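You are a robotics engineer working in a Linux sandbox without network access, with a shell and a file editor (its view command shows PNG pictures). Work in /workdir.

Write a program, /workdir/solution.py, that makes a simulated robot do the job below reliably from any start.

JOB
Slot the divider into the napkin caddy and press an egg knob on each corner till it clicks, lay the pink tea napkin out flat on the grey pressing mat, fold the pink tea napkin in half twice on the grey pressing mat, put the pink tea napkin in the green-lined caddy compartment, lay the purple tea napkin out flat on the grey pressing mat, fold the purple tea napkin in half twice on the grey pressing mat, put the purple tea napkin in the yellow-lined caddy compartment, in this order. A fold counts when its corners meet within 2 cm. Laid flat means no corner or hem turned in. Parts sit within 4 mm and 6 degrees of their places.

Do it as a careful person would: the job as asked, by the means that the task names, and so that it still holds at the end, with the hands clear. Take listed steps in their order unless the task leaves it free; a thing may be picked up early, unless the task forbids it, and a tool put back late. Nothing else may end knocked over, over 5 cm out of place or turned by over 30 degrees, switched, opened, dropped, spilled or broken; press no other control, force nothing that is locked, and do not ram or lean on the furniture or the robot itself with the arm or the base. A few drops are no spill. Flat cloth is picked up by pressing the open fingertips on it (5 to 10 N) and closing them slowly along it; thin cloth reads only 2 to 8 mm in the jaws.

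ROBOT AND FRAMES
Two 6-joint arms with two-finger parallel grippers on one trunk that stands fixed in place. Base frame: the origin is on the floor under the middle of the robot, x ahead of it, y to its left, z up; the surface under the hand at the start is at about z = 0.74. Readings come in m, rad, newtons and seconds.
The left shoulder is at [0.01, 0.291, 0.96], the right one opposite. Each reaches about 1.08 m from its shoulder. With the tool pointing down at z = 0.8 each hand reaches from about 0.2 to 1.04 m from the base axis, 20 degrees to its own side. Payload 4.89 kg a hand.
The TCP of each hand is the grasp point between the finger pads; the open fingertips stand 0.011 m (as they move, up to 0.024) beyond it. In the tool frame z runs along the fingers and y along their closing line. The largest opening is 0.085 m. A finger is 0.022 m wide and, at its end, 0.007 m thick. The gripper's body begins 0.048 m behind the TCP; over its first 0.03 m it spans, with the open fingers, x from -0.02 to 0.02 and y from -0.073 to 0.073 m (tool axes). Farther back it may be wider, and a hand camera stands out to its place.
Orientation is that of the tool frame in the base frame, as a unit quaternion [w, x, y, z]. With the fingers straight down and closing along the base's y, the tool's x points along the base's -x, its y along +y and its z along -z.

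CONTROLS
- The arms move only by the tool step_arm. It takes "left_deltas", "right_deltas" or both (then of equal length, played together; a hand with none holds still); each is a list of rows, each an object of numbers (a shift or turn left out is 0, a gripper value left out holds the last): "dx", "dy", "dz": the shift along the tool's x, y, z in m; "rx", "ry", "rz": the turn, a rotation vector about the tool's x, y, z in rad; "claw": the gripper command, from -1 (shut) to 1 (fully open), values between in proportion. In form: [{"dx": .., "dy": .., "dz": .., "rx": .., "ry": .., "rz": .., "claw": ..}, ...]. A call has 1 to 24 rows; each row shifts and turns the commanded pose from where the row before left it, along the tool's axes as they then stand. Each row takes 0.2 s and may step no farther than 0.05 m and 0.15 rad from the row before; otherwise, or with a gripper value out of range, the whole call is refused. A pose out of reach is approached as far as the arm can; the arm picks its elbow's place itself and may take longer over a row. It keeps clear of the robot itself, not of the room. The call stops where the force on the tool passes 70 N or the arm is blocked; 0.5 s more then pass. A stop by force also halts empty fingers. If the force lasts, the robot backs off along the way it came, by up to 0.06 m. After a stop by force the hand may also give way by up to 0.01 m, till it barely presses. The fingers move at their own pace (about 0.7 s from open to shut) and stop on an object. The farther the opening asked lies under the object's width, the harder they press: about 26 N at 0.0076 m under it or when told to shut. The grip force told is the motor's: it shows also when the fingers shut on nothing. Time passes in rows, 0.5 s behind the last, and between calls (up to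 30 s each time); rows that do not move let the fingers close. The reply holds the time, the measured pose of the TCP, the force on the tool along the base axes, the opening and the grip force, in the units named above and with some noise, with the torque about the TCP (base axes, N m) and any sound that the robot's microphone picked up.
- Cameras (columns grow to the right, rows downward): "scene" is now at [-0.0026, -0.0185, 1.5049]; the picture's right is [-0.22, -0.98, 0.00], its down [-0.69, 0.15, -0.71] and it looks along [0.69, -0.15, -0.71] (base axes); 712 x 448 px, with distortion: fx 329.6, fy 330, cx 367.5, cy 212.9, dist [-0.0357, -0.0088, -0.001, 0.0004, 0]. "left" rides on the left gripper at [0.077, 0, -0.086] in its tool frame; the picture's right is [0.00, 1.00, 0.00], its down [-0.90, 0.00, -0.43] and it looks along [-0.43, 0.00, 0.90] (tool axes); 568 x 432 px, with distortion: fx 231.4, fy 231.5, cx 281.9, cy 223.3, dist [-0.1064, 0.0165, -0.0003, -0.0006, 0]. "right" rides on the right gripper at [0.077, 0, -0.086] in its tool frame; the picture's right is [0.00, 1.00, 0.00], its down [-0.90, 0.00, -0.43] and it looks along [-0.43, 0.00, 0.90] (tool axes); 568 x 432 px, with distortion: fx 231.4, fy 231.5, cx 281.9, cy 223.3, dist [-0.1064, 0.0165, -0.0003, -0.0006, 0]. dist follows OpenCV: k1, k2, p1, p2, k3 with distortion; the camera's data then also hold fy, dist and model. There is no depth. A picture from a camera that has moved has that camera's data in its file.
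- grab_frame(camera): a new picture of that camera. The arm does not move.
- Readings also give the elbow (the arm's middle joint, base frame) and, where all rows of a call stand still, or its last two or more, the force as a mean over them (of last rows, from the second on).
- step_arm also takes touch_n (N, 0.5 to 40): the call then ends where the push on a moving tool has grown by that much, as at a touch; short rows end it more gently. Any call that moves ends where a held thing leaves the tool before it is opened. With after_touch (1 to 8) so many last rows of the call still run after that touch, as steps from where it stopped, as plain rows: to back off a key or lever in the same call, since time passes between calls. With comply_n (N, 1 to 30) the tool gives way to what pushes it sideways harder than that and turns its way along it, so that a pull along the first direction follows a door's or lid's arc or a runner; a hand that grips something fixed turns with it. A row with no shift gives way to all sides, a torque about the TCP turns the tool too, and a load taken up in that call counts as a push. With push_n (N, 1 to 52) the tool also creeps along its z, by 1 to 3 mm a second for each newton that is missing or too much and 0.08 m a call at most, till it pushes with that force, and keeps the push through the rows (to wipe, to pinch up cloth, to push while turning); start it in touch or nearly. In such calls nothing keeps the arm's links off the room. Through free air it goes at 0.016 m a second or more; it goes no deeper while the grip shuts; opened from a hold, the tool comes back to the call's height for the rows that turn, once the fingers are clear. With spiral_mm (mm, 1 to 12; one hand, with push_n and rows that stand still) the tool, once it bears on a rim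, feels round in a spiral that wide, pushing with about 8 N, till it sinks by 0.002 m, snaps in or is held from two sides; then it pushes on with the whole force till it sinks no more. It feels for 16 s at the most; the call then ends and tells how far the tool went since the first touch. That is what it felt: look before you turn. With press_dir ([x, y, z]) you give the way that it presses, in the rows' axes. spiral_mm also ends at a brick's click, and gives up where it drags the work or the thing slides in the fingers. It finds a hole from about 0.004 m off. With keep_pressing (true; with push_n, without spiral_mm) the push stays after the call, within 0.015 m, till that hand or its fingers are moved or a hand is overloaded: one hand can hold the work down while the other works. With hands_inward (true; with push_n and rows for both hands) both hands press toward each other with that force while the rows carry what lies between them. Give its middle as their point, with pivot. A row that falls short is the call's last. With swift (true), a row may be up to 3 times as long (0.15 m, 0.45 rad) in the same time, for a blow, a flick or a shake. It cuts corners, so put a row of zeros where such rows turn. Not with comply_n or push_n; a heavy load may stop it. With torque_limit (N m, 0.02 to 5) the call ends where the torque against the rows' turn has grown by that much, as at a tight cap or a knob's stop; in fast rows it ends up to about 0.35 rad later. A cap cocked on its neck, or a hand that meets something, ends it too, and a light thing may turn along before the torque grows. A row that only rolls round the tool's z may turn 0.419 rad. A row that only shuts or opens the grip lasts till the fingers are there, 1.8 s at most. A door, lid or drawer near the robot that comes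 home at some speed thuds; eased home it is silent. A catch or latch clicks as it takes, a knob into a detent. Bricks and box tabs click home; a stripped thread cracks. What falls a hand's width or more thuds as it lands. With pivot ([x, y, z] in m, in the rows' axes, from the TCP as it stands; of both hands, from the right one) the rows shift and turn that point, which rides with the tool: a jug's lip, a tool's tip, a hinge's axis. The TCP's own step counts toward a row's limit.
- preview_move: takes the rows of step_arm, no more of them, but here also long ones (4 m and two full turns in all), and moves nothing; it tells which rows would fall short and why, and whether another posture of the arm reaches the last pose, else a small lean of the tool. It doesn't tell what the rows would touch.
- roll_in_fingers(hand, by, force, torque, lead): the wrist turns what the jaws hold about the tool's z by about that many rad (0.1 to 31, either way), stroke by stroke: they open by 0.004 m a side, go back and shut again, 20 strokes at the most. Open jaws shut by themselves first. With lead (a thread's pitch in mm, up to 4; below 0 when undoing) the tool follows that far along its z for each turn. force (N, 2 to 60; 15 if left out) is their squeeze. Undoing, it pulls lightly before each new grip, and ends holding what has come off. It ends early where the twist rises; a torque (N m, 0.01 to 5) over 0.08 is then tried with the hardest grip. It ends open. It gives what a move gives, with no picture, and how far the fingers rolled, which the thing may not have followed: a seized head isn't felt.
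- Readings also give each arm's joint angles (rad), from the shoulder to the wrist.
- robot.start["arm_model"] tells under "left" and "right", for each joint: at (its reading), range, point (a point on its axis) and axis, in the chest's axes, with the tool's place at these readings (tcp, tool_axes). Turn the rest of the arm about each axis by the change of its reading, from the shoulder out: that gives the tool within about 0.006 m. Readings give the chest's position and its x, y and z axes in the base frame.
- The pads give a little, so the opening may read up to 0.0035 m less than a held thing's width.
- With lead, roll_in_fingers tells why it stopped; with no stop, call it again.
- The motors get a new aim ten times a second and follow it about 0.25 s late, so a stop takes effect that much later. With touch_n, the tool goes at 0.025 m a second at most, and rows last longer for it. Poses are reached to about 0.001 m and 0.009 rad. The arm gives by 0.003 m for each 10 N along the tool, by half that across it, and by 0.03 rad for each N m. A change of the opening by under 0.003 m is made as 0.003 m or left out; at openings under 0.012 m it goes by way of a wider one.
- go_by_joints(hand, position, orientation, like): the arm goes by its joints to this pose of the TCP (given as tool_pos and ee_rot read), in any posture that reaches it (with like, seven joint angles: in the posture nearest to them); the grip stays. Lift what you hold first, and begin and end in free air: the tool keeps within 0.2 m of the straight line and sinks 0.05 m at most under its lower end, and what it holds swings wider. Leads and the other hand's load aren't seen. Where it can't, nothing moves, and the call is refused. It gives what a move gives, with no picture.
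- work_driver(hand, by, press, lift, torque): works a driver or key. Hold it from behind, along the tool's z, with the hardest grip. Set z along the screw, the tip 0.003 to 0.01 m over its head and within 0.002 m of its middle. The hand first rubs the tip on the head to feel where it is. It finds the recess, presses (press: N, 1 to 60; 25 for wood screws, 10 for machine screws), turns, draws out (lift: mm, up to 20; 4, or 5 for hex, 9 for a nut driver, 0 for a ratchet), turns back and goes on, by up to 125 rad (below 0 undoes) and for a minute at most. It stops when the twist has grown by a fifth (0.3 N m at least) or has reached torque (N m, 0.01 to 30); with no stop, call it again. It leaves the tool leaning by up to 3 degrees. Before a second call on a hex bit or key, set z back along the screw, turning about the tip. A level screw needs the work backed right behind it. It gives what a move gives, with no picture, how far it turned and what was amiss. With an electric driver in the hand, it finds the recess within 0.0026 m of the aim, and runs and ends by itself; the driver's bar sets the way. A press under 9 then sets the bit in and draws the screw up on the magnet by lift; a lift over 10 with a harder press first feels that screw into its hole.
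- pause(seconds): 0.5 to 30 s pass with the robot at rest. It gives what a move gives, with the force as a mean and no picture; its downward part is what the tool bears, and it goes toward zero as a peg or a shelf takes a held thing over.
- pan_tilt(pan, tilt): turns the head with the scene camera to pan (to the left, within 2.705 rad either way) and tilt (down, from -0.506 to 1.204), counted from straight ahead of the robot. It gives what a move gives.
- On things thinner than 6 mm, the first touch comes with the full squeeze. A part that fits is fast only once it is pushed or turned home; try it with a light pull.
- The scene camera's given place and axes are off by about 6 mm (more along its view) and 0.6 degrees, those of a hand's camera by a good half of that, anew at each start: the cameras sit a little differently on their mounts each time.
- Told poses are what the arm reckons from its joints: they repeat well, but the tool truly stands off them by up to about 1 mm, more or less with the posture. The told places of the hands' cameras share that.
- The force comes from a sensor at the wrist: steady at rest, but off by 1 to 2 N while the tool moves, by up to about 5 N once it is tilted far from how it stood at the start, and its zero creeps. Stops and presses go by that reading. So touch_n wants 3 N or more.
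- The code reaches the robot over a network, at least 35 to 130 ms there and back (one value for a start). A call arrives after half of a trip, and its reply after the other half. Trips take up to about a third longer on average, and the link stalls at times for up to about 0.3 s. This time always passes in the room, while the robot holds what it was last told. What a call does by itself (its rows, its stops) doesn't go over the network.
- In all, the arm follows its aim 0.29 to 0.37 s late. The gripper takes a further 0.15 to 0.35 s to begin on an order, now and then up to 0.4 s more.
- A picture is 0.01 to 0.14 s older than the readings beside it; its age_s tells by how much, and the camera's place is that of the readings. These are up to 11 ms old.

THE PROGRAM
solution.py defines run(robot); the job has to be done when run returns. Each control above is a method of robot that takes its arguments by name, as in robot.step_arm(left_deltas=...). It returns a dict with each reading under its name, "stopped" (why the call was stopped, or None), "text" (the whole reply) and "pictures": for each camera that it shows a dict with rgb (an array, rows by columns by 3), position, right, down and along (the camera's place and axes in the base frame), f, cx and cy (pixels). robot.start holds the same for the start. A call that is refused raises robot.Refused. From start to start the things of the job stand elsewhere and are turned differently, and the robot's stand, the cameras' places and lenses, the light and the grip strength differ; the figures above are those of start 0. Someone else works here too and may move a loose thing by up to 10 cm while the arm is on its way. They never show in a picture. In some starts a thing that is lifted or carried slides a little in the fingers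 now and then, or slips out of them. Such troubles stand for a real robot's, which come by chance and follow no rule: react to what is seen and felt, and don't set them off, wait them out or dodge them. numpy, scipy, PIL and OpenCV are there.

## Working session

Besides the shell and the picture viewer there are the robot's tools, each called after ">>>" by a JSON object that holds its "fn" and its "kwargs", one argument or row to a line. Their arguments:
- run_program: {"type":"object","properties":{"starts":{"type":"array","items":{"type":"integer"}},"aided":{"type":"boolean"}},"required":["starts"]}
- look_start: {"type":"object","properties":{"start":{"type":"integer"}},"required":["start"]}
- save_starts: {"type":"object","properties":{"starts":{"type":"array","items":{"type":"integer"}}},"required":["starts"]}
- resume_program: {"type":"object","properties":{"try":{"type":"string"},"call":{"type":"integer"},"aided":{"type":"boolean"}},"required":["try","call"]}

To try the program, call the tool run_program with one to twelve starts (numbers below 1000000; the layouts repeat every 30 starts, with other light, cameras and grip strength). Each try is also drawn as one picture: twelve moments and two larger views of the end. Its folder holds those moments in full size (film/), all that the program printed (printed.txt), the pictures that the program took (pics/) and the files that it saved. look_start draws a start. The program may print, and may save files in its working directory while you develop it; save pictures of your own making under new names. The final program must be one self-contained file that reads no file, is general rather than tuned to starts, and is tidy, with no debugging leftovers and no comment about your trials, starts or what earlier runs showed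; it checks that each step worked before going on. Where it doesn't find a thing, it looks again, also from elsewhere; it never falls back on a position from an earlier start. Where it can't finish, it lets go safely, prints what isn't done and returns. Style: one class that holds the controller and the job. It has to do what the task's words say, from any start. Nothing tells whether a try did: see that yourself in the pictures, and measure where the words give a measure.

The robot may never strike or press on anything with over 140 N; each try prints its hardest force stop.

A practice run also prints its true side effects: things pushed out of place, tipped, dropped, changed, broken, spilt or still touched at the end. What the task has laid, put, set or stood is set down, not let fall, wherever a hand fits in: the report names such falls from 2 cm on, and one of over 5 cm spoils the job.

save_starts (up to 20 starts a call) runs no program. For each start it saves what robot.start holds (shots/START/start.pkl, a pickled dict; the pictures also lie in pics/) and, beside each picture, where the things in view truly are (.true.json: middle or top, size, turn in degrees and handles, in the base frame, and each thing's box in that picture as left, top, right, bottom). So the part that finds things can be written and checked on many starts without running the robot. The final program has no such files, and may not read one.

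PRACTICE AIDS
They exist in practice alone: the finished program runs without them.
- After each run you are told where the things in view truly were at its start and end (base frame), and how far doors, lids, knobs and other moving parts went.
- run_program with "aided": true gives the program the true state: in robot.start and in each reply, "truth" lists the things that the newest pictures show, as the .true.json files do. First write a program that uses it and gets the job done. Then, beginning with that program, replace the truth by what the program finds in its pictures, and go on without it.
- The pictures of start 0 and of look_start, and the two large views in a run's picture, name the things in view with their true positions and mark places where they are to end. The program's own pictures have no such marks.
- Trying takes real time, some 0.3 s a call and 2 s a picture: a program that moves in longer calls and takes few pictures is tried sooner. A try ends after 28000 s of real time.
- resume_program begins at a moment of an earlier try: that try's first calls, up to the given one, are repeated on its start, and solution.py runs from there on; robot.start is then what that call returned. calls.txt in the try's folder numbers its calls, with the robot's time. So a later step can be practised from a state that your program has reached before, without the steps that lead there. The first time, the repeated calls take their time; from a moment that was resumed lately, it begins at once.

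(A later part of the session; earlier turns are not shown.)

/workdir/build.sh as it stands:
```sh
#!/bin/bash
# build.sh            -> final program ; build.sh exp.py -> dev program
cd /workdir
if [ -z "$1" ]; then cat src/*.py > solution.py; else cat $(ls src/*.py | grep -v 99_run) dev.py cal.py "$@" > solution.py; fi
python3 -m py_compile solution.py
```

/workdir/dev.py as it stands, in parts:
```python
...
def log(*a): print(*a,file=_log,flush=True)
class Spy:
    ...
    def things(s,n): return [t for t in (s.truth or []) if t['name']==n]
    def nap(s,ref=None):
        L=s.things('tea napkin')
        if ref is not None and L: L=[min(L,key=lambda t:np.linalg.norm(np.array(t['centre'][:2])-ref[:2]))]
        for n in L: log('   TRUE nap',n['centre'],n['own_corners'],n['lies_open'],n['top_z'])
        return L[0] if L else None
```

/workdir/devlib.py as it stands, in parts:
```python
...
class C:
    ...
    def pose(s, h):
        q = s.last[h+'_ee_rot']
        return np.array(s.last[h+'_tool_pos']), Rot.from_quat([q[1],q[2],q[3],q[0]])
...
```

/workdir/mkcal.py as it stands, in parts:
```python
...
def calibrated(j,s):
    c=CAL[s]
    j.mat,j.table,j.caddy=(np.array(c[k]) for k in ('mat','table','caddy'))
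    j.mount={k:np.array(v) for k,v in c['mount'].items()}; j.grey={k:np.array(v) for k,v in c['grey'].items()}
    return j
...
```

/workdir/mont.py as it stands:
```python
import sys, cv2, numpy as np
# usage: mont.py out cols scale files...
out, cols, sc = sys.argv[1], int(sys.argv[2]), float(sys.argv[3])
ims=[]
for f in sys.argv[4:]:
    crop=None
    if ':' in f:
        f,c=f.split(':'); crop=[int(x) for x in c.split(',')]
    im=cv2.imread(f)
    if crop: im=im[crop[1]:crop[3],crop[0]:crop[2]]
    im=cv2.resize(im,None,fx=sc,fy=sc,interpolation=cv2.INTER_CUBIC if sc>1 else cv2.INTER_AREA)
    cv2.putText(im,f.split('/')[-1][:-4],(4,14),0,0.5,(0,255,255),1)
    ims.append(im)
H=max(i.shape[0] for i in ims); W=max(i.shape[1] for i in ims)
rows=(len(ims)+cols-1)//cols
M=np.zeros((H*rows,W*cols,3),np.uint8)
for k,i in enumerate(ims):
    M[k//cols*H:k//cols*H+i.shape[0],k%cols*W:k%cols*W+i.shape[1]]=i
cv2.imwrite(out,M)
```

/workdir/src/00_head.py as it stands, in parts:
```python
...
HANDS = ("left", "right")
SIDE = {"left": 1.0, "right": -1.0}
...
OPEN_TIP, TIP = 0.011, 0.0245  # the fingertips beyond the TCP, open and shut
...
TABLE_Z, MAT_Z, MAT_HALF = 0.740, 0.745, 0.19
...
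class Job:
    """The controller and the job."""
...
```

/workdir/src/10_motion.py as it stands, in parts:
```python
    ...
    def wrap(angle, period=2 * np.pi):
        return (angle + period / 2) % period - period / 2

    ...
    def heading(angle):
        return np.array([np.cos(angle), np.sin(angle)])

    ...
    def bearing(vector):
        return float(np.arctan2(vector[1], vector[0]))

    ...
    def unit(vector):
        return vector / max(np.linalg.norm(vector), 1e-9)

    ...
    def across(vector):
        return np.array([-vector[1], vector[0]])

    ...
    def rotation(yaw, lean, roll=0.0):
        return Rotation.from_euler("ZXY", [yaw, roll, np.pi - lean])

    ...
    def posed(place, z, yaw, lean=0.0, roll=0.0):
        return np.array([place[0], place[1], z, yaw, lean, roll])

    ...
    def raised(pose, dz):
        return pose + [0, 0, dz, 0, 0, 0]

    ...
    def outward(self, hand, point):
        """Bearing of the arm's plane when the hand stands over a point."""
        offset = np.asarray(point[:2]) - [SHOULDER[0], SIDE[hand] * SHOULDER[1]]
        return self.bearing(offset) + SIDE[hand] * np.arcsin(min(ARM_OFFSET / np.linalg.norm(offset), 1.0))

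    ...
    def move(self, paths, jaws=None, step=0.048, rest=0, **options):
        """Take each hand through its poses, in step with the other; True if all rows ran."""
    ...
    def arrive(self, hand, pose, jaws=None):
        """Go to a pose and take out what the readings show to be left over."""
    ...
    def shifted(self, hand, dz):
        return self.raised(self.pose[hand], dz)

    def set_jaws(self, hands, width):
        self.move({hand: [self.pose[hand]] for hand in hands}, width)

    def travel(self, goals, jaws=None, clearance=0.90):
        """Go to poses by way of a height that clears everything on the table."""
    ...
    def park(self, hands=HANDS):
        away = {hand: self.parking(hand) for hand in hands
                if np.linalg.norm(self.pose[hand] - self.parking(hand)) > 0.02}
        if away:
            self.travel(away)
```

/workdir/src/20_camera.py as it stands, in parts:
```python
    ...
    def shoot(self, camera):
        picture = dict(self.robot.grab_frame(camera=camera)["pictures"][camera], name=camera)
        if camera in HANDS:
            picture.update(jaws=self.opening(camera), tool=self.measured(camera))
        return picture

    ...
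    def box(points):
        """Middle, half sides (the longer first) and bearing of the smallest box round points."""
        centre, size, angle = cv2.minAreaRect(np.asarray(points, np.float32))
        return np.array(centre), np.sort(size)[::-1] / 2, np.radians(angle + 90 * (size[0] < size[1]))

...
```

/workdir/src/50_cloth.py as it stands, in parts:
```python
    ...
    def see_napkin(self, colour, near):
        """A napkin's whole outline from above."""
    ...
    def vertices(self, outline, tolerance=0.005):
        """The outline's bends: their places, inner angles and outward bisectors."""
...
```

View /workdir/tmp/m.png

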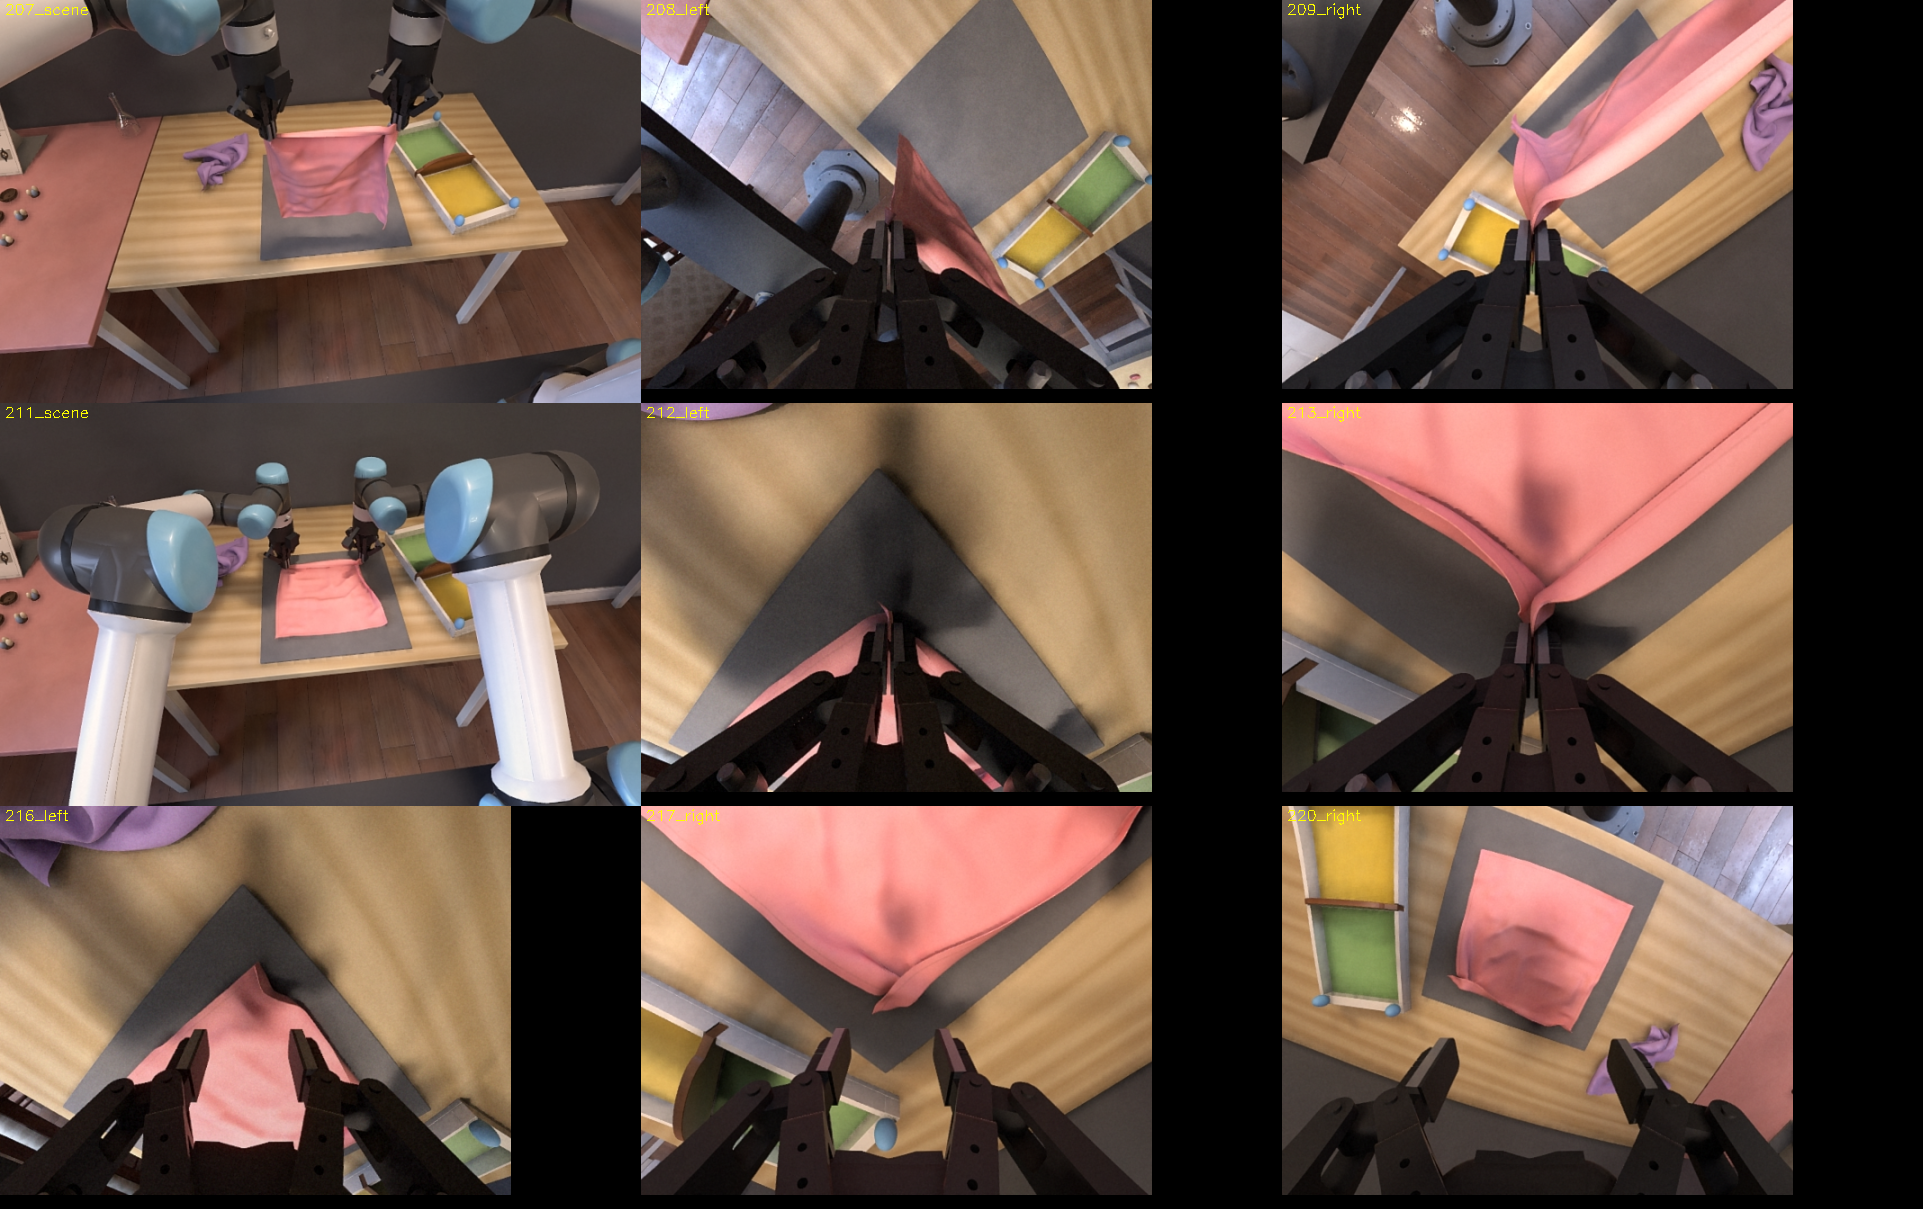

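```bash
cd /workdir && tail -3 runs/021_start7/calls.txt | cut -c1-150; grep -h "push_n': 7" runs/017_start7/log.txt runs/016_start7/log.txt | cut -c1-170; cat > e8.py <<'E'
def show(j,r,near,colour='pink'):
    q=r.quiet; r.quiet=True
    o=j.see_napkin(colour,near); n=r.nap(o.mean(0)); r.quiet=q
    P,A,B=j.vertices(o); log(np.column_stack([P,np.degrees(A),np.degrees(B)]).round(3)[A<2.7].tolist(), 'area',cv2.contourArea(o.astype(np.float32))/.09, j.box(o)); return o,np.array(n['own_corners'])
def tip(j,h,place,z,yaw,roll=0,lean=0):
    p=j.posed(place,z,yaw,lean,roll); p[:3]-=j.rotation(*p[3:]).apply([0,0,TIP]); return p
def hem(j,r,grips,roll,w=0.036,gap=0.007,f=7):
    poses={}
    for h,(pt,nb,yaw) in grips.items():
        sg=np.sign(j.across(j.heading(yaw))@j.heading(nb))
        poses[h]=tip(j,h,pt+(gap-w/2)*j.heading(nb),MAT_Z,yaw,-sg*roll)
    j.travel({h:j.raised(p,0.03) for h,p in poses.items()},w,0.84); j.move({h:[j.raised(p,0.003)] for h,p in poses.items()},step=0.015)
    st={h:[j.pose[h]] for h in poses}; j.move(st,rest=1,push_n=f)
    j.move(st,np.linspace(w,0,5)[1:],rest=3,push_n=f)
    j.move({h:[j.raised(p,0.02)] for h,p in poses.items()},step=0.01)
    for h in poses: j.shoot(h)
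    return poses
def near_corners(C):
    N=C[np.argsort(C[:,0])[:2],:2]; N=N[np.argsort(-N[:,1])]; F=C[np.argsort(C[:,0])[2:],:2]; return N,F[np.argsort(-F[:,1])]
def run(robot):
    r=Spy(robot); j=calibrated(Job(r),7); m=j.mat
    N=np.array([[.528,.093],[.538,-.204]]); u=j.unit(N[0]-N[1]); nb=j.bearing(u)+np.pi/2
    P=hem(j,r,{'left':(N[0]-0.02*u,nb,nb-np.pi*1.5),'right':(N[1]+0.02*u,nb,nb-np.pi/2)},0.04)
    w=np.linalg.norm(N[0]-N[1])-0.04
    Y={'left':-np.pi/2,'right':np.pi/2}
    def both(x,z,roll=0): return {h:tip(j,h,(x,m[1]+SIDE[h]*w/2),z,Y[h],SIDE[h]*roll) for h in HANDS}
    def go(L,step=0.03): j.move({h:[p[h] for p in L] for h in HANDS},step=step,rest=3)
    go([both(m[0]-0.05,0.88),both(m[0]-0.1,1.06),both(m[0]-0.22,1.06)],0.04); j.shoot('scene'); r.nap(m)
    go([both(m[0]+0.128,0.752)]); j.shoot('left'); r.nap(m)
    j.set_jaws(HANDS,0.06); j.shoot('left'); j.shoot('right'); j.move({h:[j.shifted(h,0.06)] for h in HANDS},step=0.02)
    o,C=show(j,r,m[:2])
    N,F=near_corners(C); u=j.unit(N[0]-N[1]); nb=j.bearing(u)%(2*np.pi)+np.pi/2
    P=hem(j,r,{'left':(N[0]-0.02*u,nb,nb-np.pi*1.5),'right':(N[1]+0.02*u,nb,nb-np.pi/2)},0.04)
    v=j.unit(F[0]-F[1]); fb=j.bearing(v)-np.pi/2; mid=F.mean(0)-0.022*j.heading(fb); w=np.linalg.norm(N[0]-N[1])-0.04
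    E={h:tip(j,h,mid+SIDE[h]*w/2*v,0.752,fb+Y[h]) for h in HANDS}
    j.move({h:[j.raised((P[h]+E[h])/2,0.115),E[h]] for h in HANDS},step=0.02,rest=3); j.shoot('left'); r.nap(m)
    j.set_jaws(HANDS,0.06); j.shoot('left'); j.shoot('right'); j.move({h:[j.shifted(h,0.06)] for h in HANDS},step=0.02)
    o,C=show(j,r,m[:2])
E
./build.sh e8.py
```

```text
180 297.3 s step_arm
181 300.4 s step_arm
182 300.4 s grab_frame
  . t=224.3/7 n2 l p[0.6569, 0.1688, 0.7653] f[-0.8, -0.4, 7.1] o0.0224 g0 r p[0.597, -0.0501, 0.7711] f[-2.1, -1.5, 7.1] o0.0217 g0 {'push_n': 7.0} 
  . t=231.3/27 n3 l p[0.657, 0.1685, 0.7653] f[-0.3, -0.3, 6.5] o0.0018 g30 r p[0.5972, -0.0505, 0.7712] f[0.5, -0.4, 6.6] o0.0018 g30 {'push_n': 7.0} 
  . t=195.4/10 n2 l p[0.5167, 0.2041, 0.766] f[0.1, 0.2, 8.1] o0.0220 g1 {'push_n': 7.0} 
  . t=197.9/18 n3 l p[0.5166, 0.204, 0.766] f[0.4, -0.3, 7.2] o0.0018 g29 {'push_n': 7.0} 
```

>>> {"fn": "resume_program", "kwargs": {
  "try": "021_start7",
  "call": 182,
  "aided": true
}}

```text
start 7: the program ran to its end; ended at 369 s after 34 calls; force stops 0; side effects: none; picture: runs/022_start7/film.png
truly, at the start (base frame, m): napkin caddy middle [0.704, -0.407, 0.76], turned 103.0 degrees; caddy divider middle [0.697, -0.124, 0.771], turned -79.0 degrees; egg knob middle [0.781, -0.016, 0.76], turned -84.0 degrees; egg knob middle [0.523, 0.014, 0.76], turned 85.0 degrees; egg knob middle [0.519, -0.042, 0.76], turned 164.0 degrees; egg knob middle [0.612, -0.158, 0.76], turned -159.0 degrees; tea napkin middle [0.534, 0.286, 0.762], its own corners [[0.551, 0.381, 0.741], [0.557, 0.276, 0.74], [0.502, 0.181, 0.741], [0.556, 0.292, 0.795]], 18% lying open; grey pressing mat top [0.653, -0.058, 0.745], turned -90.0 degrees; green-lined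 caddy compartment top [0.798, -0.385, 0.748], turned 103.0 degrees; tea napkin middle [0.823, 0.264, 0.755], its own corners [[0.704, 0.305, 0.751], [0.734, 0.247, 0.747], [0.946, 0.23, 0.741], [0.855, 0.38, 0.744]], 30% lying open; yellow-lined caddy compartment top [0.611, -0.429, 0.748], turned 103.0 degrees
truly, at the end (base frame, m): napkin caddy middle [0.705, -0.407, 0.76], turned 103.0 degrees; caddy divider middle [0.705, -0.408, 0.778], turned -77.0 degrees; egg knob middle [0.915, -0.444, 0.788], turned 43.0 degrees; egg knob middle [0.876, -0.281, 0.788], turned 142.0 degrees; egg knob middle [0.495, -0.37, 0.788], turned 170.0 degrees; tea napkin middle [0.735, -0.046, 0.751], its own corners [[0.783, -0.189, 0.769], [0.778, -0.196, 0.756], [0.801, 0.091, 0.756], [0.777, 0.08, 0.768]], 42% lying open; grey pressing mat top [0.653, -0.058, 0.745], turned -90.0 degrees; green-lined caddy compartment top [0.798, -0.385, 0.748], turned 103.0 degrees; tea napkin middle [0.823, 0.264, 0.755], its own corners [[0.704, 0.305, 0.751], [0.734, 0.247, 0.747], [0.946, 0.23, 0.741], [0.855, 0.38, 0.744]], 30% lying open; yellow-lined caddy compartment top [0.611, -0.429, 0.748], turned 103.0 degrees
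```

```bash
cd /workdir && cut -c1-230 runs/022_start7/log.txt; ls runs/022_start7/pics/*.png | sort -V | tail -14 | xargs -n1 basename | tr '\n' ' '; python3 mont.py tmp/m.png 4 0.8 $(ls runs/022_start7/pics/*.png | sort -V | tail -13 | grep -v xx| head -13)
```

```text
  . t=305.1/3 n15 l 0.5393 0.0731 0.8000 f+0.2-0.3+0.3 o36.0 g0 r 0.5476 -0.1837 0.7992 f+1.0-0.4+0.7 o36.0 g0  
  . t=306.1/4 n2 l 0.5395 0.0733 0.7725 f+0.7-0.1+0.3 o36.0 g0 r 0.5482 -0.1839 0.7728 f+0.0-0.7+0.2 o36.0 g0  
  . t=307.2/6 n2 l 0.5393 0.0733 0.7687 f+0.1+0.5+3.3 o36.4 g0 r 0.5483 -0.1840 0.7690 f-0.1-0.8+5.0 o36.0 g1 {'push_n': 7} 
  . t=319.1/44 n4 l 0.5407 0.0729 0.7701 f+1.7-0.7+7.3 o2.4 g10 r 0.5490 -0.1837 0.7704 f+1.0-0.8+7.7 o2.1 g20 {'push_n': 7} 
  . t=320.2/48 n2 l 0.5396 0.0729 0.7841 f+0.3-0.3-0.3 o2.4 g10 r 0.5478 -0.1839 0.7848 f-0.2+0.1+0.2 o2.1 g21  
  . t=324.0/60 n15 l 0.4325 0.0725 1.0842 f+0.4-0.6+0.1 o2.4 g10 r 0.4337 -0.1859 1.0842 f+0.2-0.5-0.1 o2.1 g20  
   TRUE nap [0.447, -0.057, 0.939] [[0.491, -0.196, 0.8], [0.434, -0.2, 1.062], [0.432, 0.088, 1.059], [0.484, 0.082, 0.811]] 0.17 1.073
  . t=328.5/74 n19 l 0.7808 0.0716 0.7777 f+0.0-0.3+0.5 o2.4 g10 r 0.7808 -0.1848 0.7768 f-0.1-0.7+0.3 o2.1 g20  
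   TRUE nap [0.661, -0.055, 0.748] [[0.511, -0.196, 0.752], [0.781, -0.199, 0.755], [0.78, 0.087, 0.753], [0.546, 0.076, 0.746]] 0.87 0.766
  . t=330.3/78 n1 l 0.7808 0.0715 0.7777 f+0.0-0.4+0.2 o60.5 g0 r 0.7807 -0.1848 0.7769 f+0.4-0.4+0.1 o59.5 g0  
  . t=331.7/81 n3 l 0.7807 0.0715 0.8374 f+0.1-0.4+0.2 o60.5 g0 r 0.7813 -0.1849 0.8366 f-0.2-0.2+0.3 o59.5 g0  
   TRUE nap [0.663, -0.055, 0.747] [[0.511, -0.196, 0.752], [0.792, -0.199, 0.757], [0.804, 0.086, 0.762], [0.545, 0.076, 0.746]] 0.94 0.762
[[0.796, -0.202, 92.342, -47.578], [0.815, 0.088, 87.079, 42.712], [0.538, 0.092, 107.898, -234.777], [0.511, -0.195, 89.648, -136.583]] area 0.9501055447496183 (array([ 0.6623, -0.0547]), array([0.1498, 0.1487]), np.float64(1.540
  . t=344.0/89 n16 l 0.5519 0.0549 0.7994 f+0.2-0.3+0.6 o36.4 g0 r 0.5235 -0.1768 0.8004 f-0.2-0.3+0.6 o36.4 g0  
  . t=345.1/91 n2 l 0.5518 0.0550 0.7727 f+0.1-0.3+0.9 o36.4 g0 r 0.5238 -0.1770 0.7734 f-0.2-0.5+0.6 o36.4 g0  
  . t=346.1/93 n2 l 0.5526 0.0549 0.7699 f-0.2+0.2+4.1 o36.4 g0 r 0.5237 -0.1769 0.7688 f-0.6-0.7+3.6 o36.7 g0 {'push_n': 7} 
  . t=353.0/114 n4 l 0.5523 0.0548 0.7704 f-0.9+1.1+7.5 o2.8 g9 r 0.5247 -0.1772 0.7702 f+1.4-0.9+5.9 o2.4 g6 {'push_n': 7} 
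  . t=354.1/118 n2 l 0.5521 0.0548 0.7850 f+0.1-0.3-0.3 o2.8 g9 r 0.5236 -0.1770 0.7850 f+0.1-0.3-0.2 o2.4 g6  
  . t=359.1/140 n21 l 0.7806 0.0621 0.7769 f+0.0-0.5+0.5 o2.8 g8 r 0.7714 -0.1728 0.7762 f-0.7-0.2+0.8 o2.4 g6  
   TRUE nap [0.736, -0.046, 0.752] [[0.771, -0.19, 0.76], [0.779, -0.196, 0.755], [0.799, 0.09, 0.759], [0.78, 0.076, 0.773]] 0.4 0.783
  . t=360.9/146 n1 l 0.7805 0.0621 0.7769 f+0.0-0.1+0.5 o60.5 g0 r 0.7714 -0.1724 0.7765 f+0.3-0.4+0.3 o59.5 g0  
  . t=362.3/151 n3 l 0.7806 0.0620 0.8366 f+0.2-0.3-0.1 o60.5 g0 r 0.7713 -0.1728 0.8371 f-0.2+0.4-0.4 o59.5 g0  
   TRUE nap [0.735, -0.046, 0.751] [[0.783, -0.189, 0.769], [0.778, -0.196, 0.756], [0.801, 0.091, 0.756], [0.777, 0.08, 0.768]] 0.42 0.78
[[0.781, -0.2, 130.91, -73.944], [0.788, -0.194, 134.203, -26.5], [0.806, 0.092, 116.144, 28.327], [0.792, 0.1, 153.089, 73.711], [0.691, 0.105, 143.476, -254.572], [0.685, 0.101, 131.392, -212.006], [0.647, -0.18, 90.787, -143.09
222_right.png 229_left.png 230_right.png 232_scene.png 234_left.png 236_left.png 237_right.png 241_right.png 248_left.png 249_right.png 251_left.png 253_left.png 254_right.png 259_right.png 
```

View /workdir/tmp/m.png

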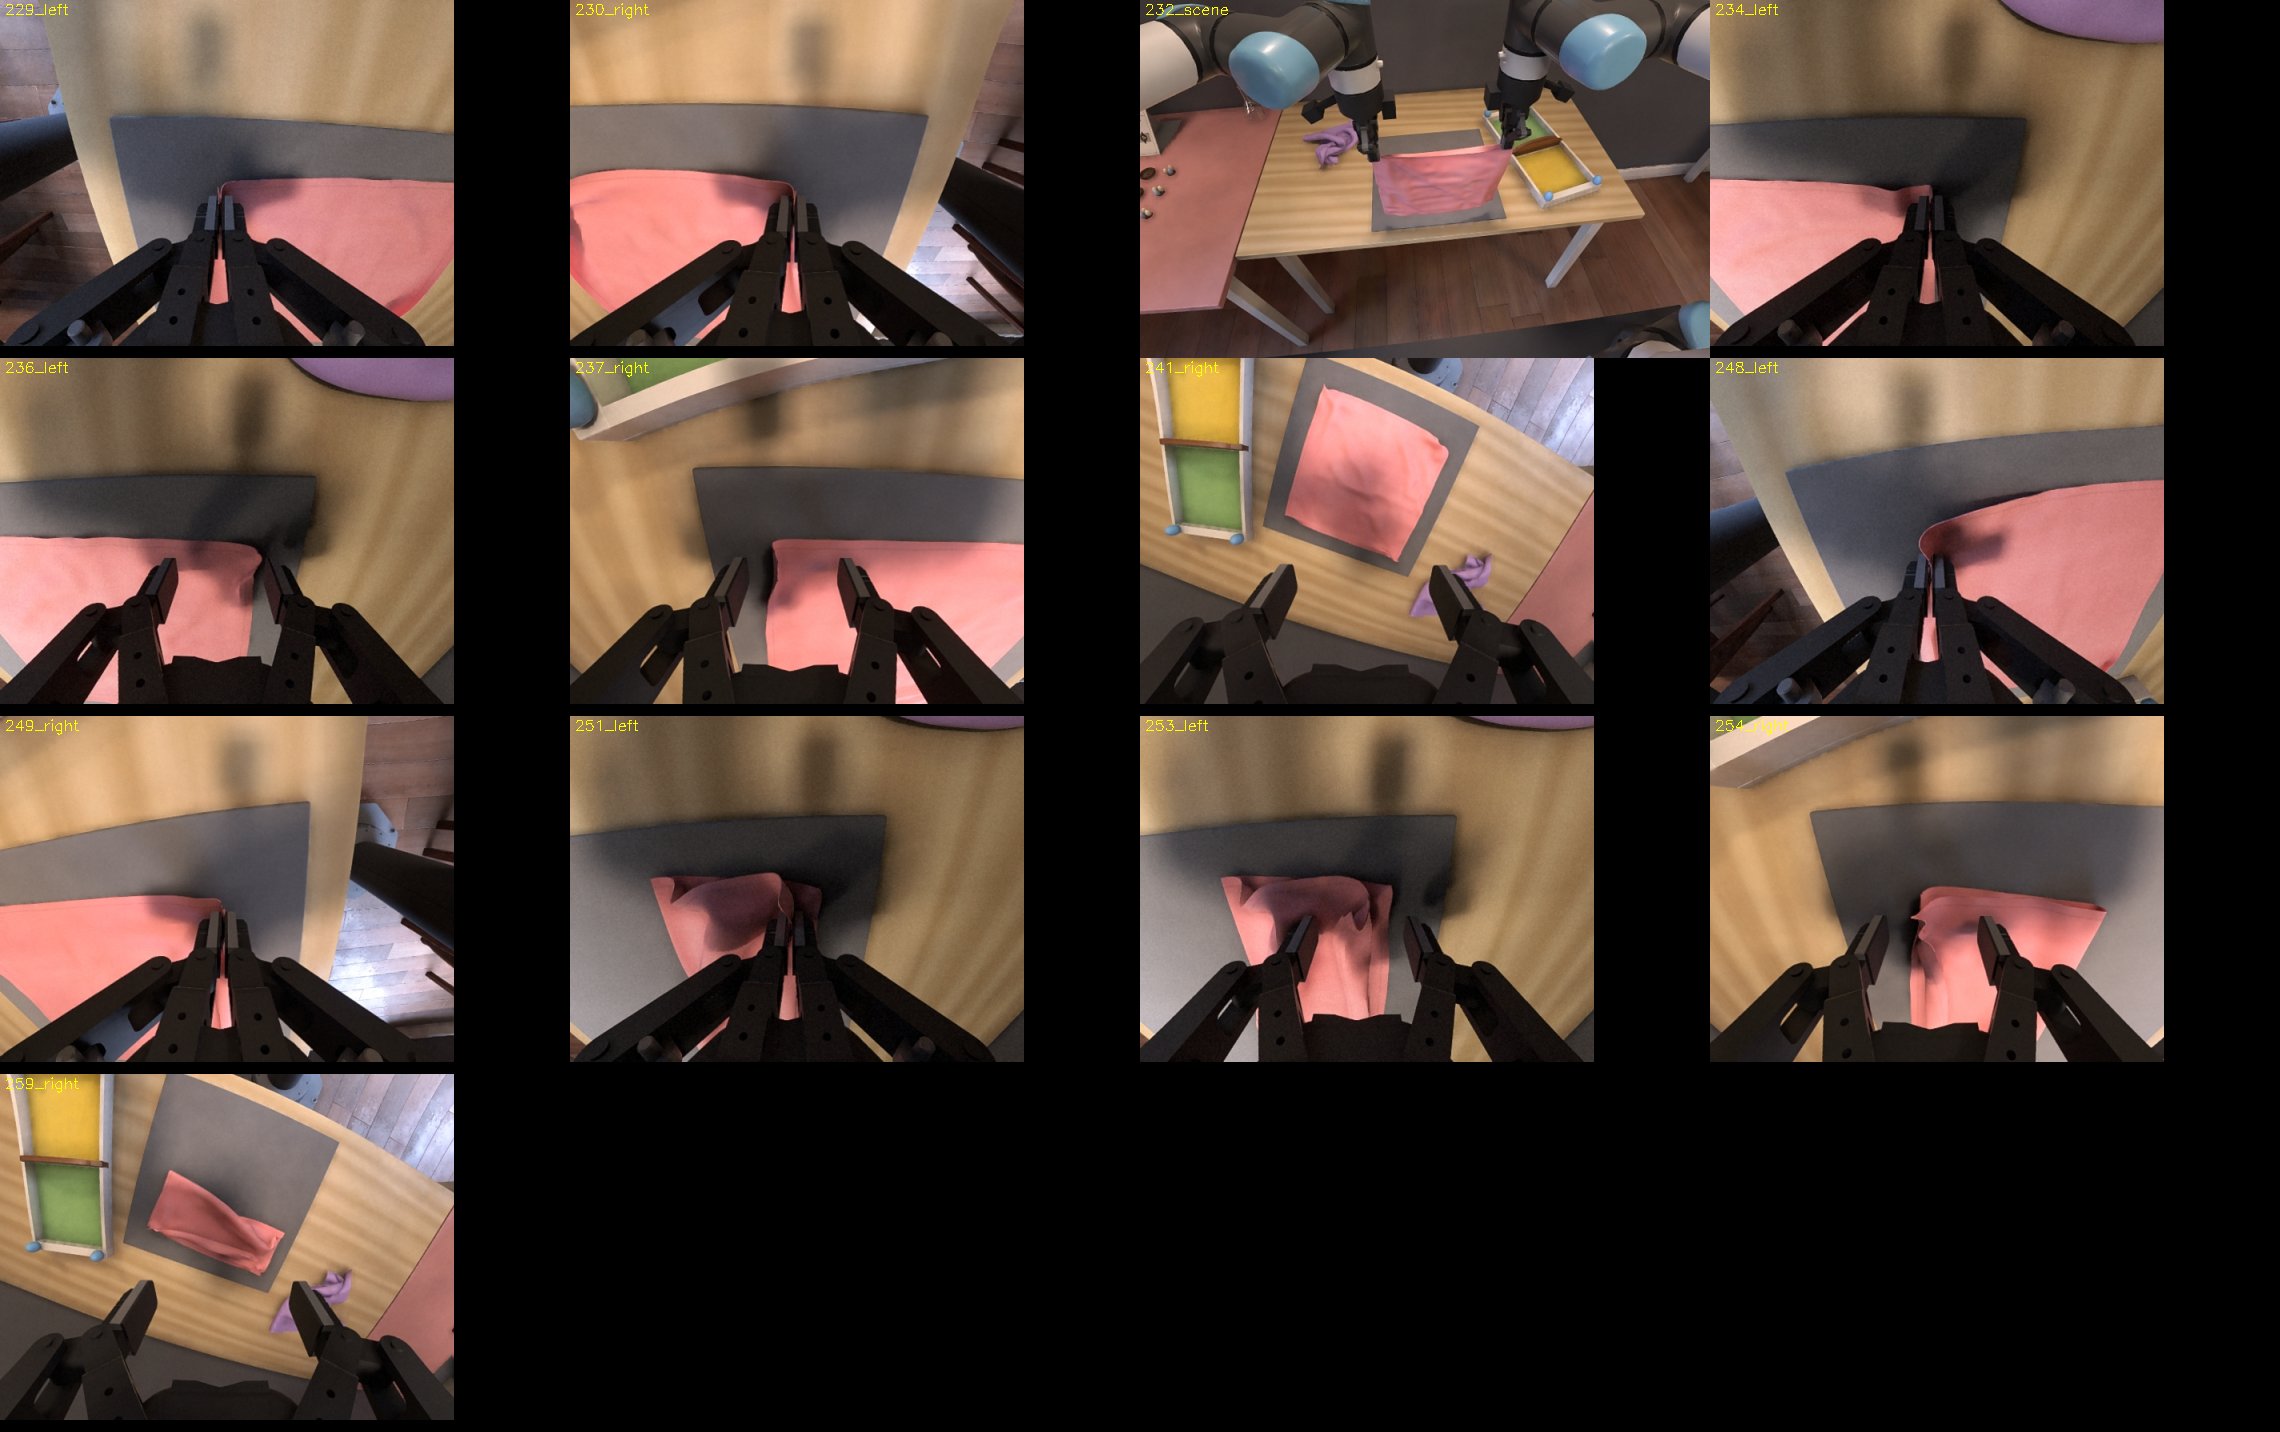

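```bash
cd /workdir && P=runs/022_start7/pics; C=:190,170,390,320; python3 mont.py tmp/m.png 3 2.4 $P/229_left.png$C $P/230_right.png$C $P/234_left.png$C $P/236_left.png$C $P/237_right.png$C $P/249_right.png$C $P/253_left.png$C $P/254_right.png$C; python3 mont.py tmp/m2.png 2 2.5 $P/241_right.png:150,10,440,280 $P/259_right.png:150,10,440,280
```

```text
(no output)
```

View /workdir/tmp/m.png

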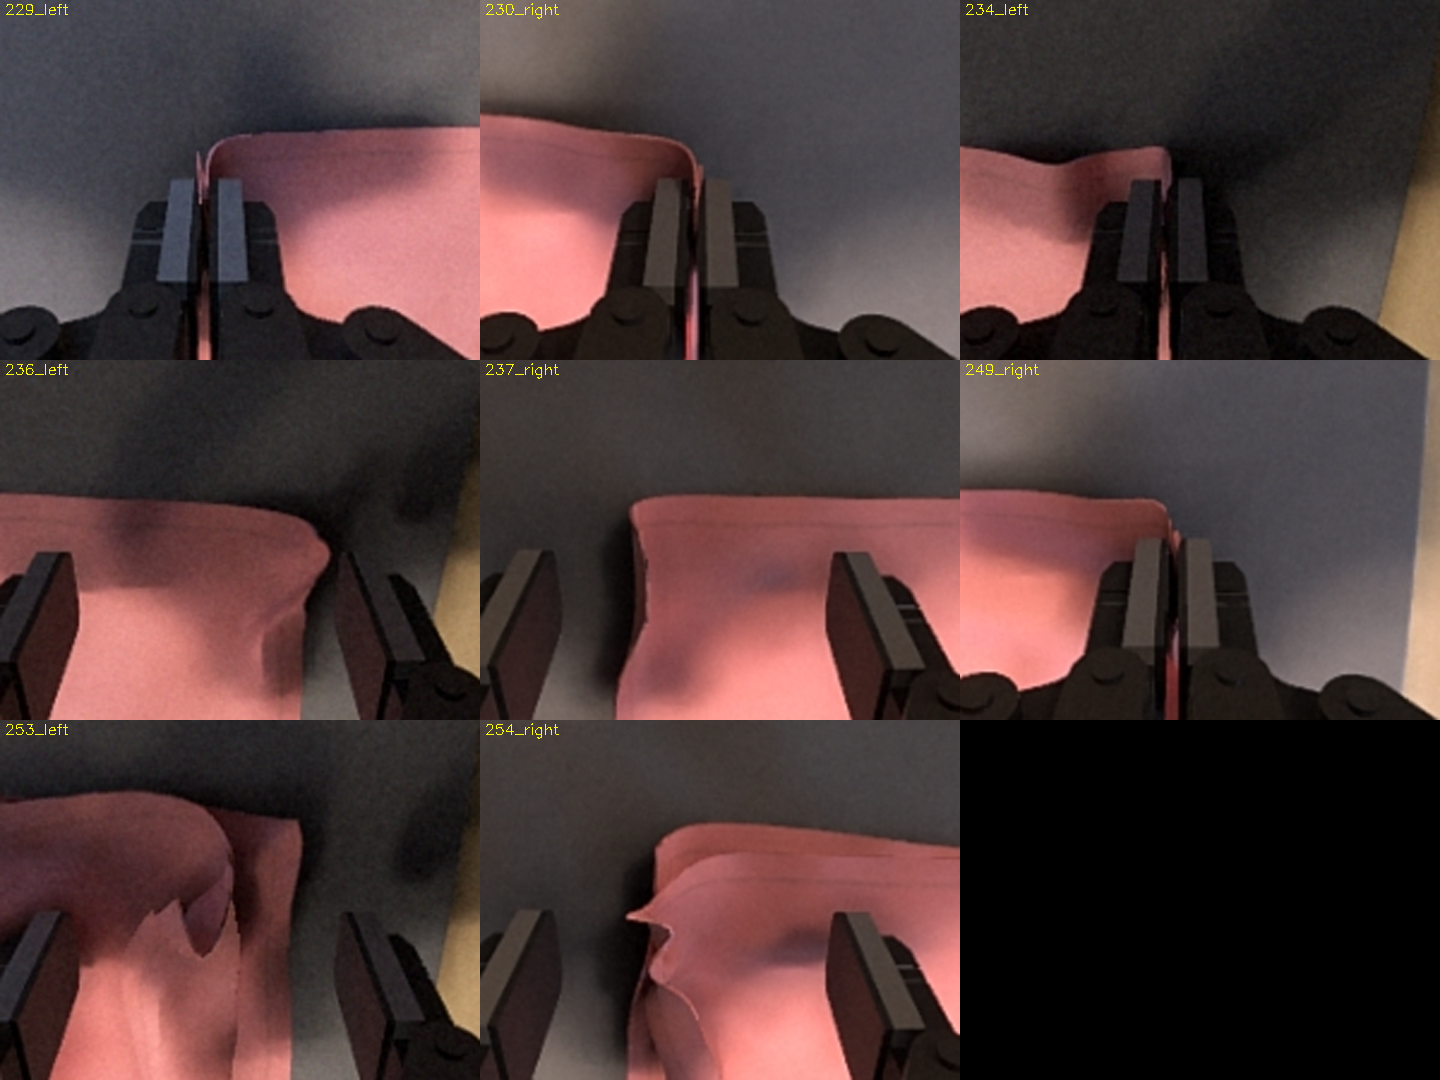

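View /workdir/tmp/m2.png

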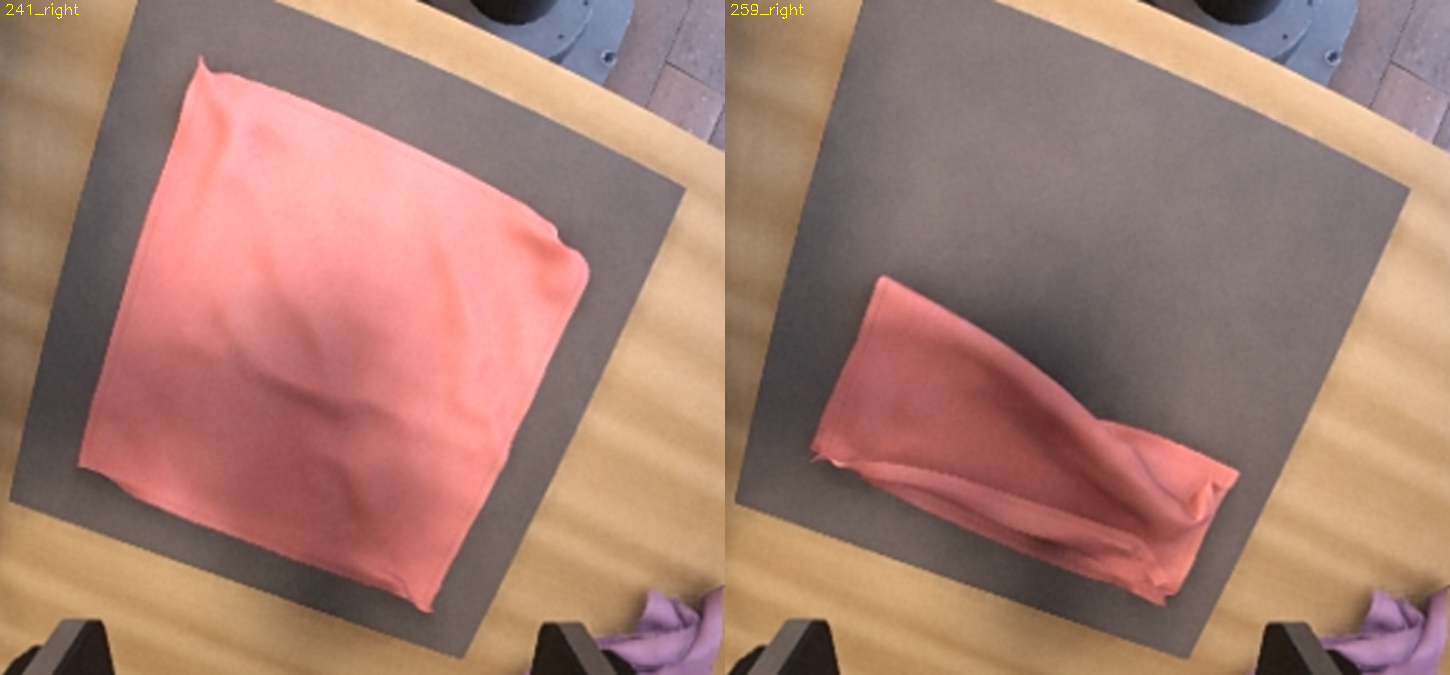

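```bash
cd /workdir
cat > lib8.py <<'E'
def show(j,r,near,colour='pink'):
    q=r.quiet; r.quiet=True
    o=j.see_napkin(colour,near); n=r.nap(o.mean(0)); r.quiet=q
    log('   area %.3f'%(cv2.contourArea(o.astype(np.float32))/.09), j.box(o)[1]*2); return o,np.array(n['own_corners'])
def peek(j,r,h,tag=''):
    j.shoot(h); n=min(r.things('tea napkin'),key=lambda t:np.linalg.norm(np.array(t['centre'][:2])-j.mat[:2])); log(tag,n['own_corners'],n['lies_open'],n['top_z']); return np.array(n['own_corners'])
def tip(j,h,place,z,yaw,roll=0,lean=0):
    p=j.posed(place,z,yaw,lean,roll); p[:3]-=j.rotation(*p[3:]).apply([0,0,TIP]); return p
def near_corners(C):
    N=C[np.argsort(C[:,0])[:2],:2]; N=N[np.argsort(-N[:,1])]; F=C[np.argsort(C[:,0])[2:],:2]; return N,F[np.argsort(-F[:,1])]
def yawfor(j,h,p,y): 
    o=j.outward(h,p); return o+j.wrap(y-o,np.pi)
E
cat > e9.py <<'E'
def comb(j,r,h,a,b,z):
    a,b=np.array(a),np.array(b); y=yawfor(j,h,a,j.bearing(b-a)+np.pi/2)
    j.travel({h:tip(j,h,a,z+0.02,y)},0.0,0.80); j.arrive(h,tip(j,h,a,z,y)); j.move({h:[tip(j,h,b,z,y)]},step=0.008); j.move({h:[j.shifted(h,0.05)]})
def run(robot):
    r=Spy(robot); j=calibrated(Job(r),7); m=j.mat
    j.park(['right'])
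    c=np.array([.806,.081]); b=np.radians(45); p=c-0.025*j.heading(b)
    j.travel({'left':tip(j,'left',p,0.78,yawfor(j,'left',p,b))},0.008,0.84); j.move({'left':[tip(j,'left',p,0.748,yawfor(j,'left',p,b))]},step=0.015)
    st={'left':[j.pose['left']]}; j.move(st,rest=2,push_n=4); j.move(st,[0.02,0.035,0.05],rest=2,push_n=4); j.move({'left':[j.shifted('left',0.05)]}); peek(j,r,'left','unpinch')
    comb(j,r,'left',(.75,.03),(.83,.11),0.7468); j.set_jaws(['left'],0.085); peek(j,r,'left','comb')
    j.park(['left'])
    comb(j,r,'right',(.73,-.14),(.83,-.215),0.7468); j.set_jaws(['right'],0.085); peek(j,r,'right','comb')
    show(j,r,m[:2])
    comb(j,r,'right',(.74,-.12),(.84,-.12),0.7468); comb(j,r,'right',(.73,-.15),(.73,-.225),0.7468)
    show(j,r,m[:2])
    # plough pinch on the near hem
    h='right'; w=0.034; gap=0.007; pt=np.array([.538,-.183]); n=np.array([-1.,0]); yaw=np.pi/2
    def at(width,roll): return tip(j,h,pt-(w-gap-width/2)*n,MAT_Z,yaw,-roll)
    j.travel({h:j.raised(at(w,0.04),0.03)},w,0.82); j.move({h:[j.raised(at(w,0.04),0.002)]},step=0.015)
    j.move({h:[j.pose[h]]},rest=2,push_n=6); peek(j,r,h,'down')
    for wd in (0.027,0.020,0.013,0.0):
        q=at(wd,0.04); q[2]=j.pose[h][2]; j.move({h:[q]},wd,rest=2,push_n=6); j.shoot(h)
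    j.move({h:[j.shifted(h,0.03)]},step=0.015); peek(j,r,h,'up')
E
./build.sh lib8.py e9.py
```

```text
(no output)
```

>>> {"fn": "resume_program", "kwargs": {
  "try": "021_start7",
  "call": 182,
  "aided": true
}}

```text
start 7: the program ran to its end; ended at 386 s after 51 calls; force stops 0; side effects: none; picture: runs/023_start7/film.png
truly, at the start (base frame, m): napkin caddy middle [0.704, -0.407, 0.76], turned 103.0 degrees; caddy divider middle [0.697, -0.124, 0.771], turned -79.0 degrees; egg knob middle [0.781, -0.016, 0.76], turned -84.0 degrees; egg knob middle [0.523, 0.014, 0.76], turned 85.0 degrees; egg knob middle [0.519, -0.042, 0.76], turned 164.0 degrees; egg knob middle [0.612, -0.158, 0.76], turned -159.0 degrees; tea napkin middle [0.534, 0.286, 0.762], its own corners [[0.551, 0.381, 0.741], [0.557, 0.276, 0.74], [0.502, 0.181, 0.741], [0.556, 0.292, 0.795]], 18% lying open; grey pressing mat top [0.653, -0.058, 0.745], turned -90.0 degrees; green-lined caddy compartment top [0.798, -0.385, 0.748], turned 103.0 degrees; tea napkin middle [0.823, 0.264, 0.755], its own corners [[0.704, 0.305, 0.751], [0.734, 0.247, 0.747], [0.946, 0.23, 0.741], [0.855, 0.38, 0.744]], 30% lying open; yellow-lined caddy compartment top [0.611, -0.429, 0.748], turned 103.0 degrees
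truly, at the end (base frame, m): napkin caddy middle [0.705, -0.407, 0.76], turned 103.0 degrees; caddy divider middle [0.705, -0.408, 0.778], turned -77.0 degrees; egg knob middle [0.533, -0.534, 0.788], turned -138.0 degrees; egg knob middle [0.915, -0.444, 0.788], turned 43.0 degrees; egg knob middle [0.876, -0.281, 0.788], turned 142.0 degrees; egg knob middle [0.495, -0.37, 0.788], turned 170.0 degrees; tea napkin middle [0.787, -0.11, 0.749], its own corners [[0.892, -0.227, 0.763], [0.666, -0.242, 0.751], [0.625, -0.02, 0.746], [0.847, 0.045, 0.76]], 74% lying open; grey pressing mat top [0.653, -0.058, 0.745], turned -90.0 degrees; tea napkin middle [0.823, 0.264, 0.755], its own corners [[0.704, 0.305, 0.751], [0.734, 0.247, 0.747], [0.946, 0.23, 0.741], [0.855, 0.38, 0.744]], 30% lying open; yellow-lined caddy compartment top [0.611, -0.429, 0.748], turned 103.0 degrees
```

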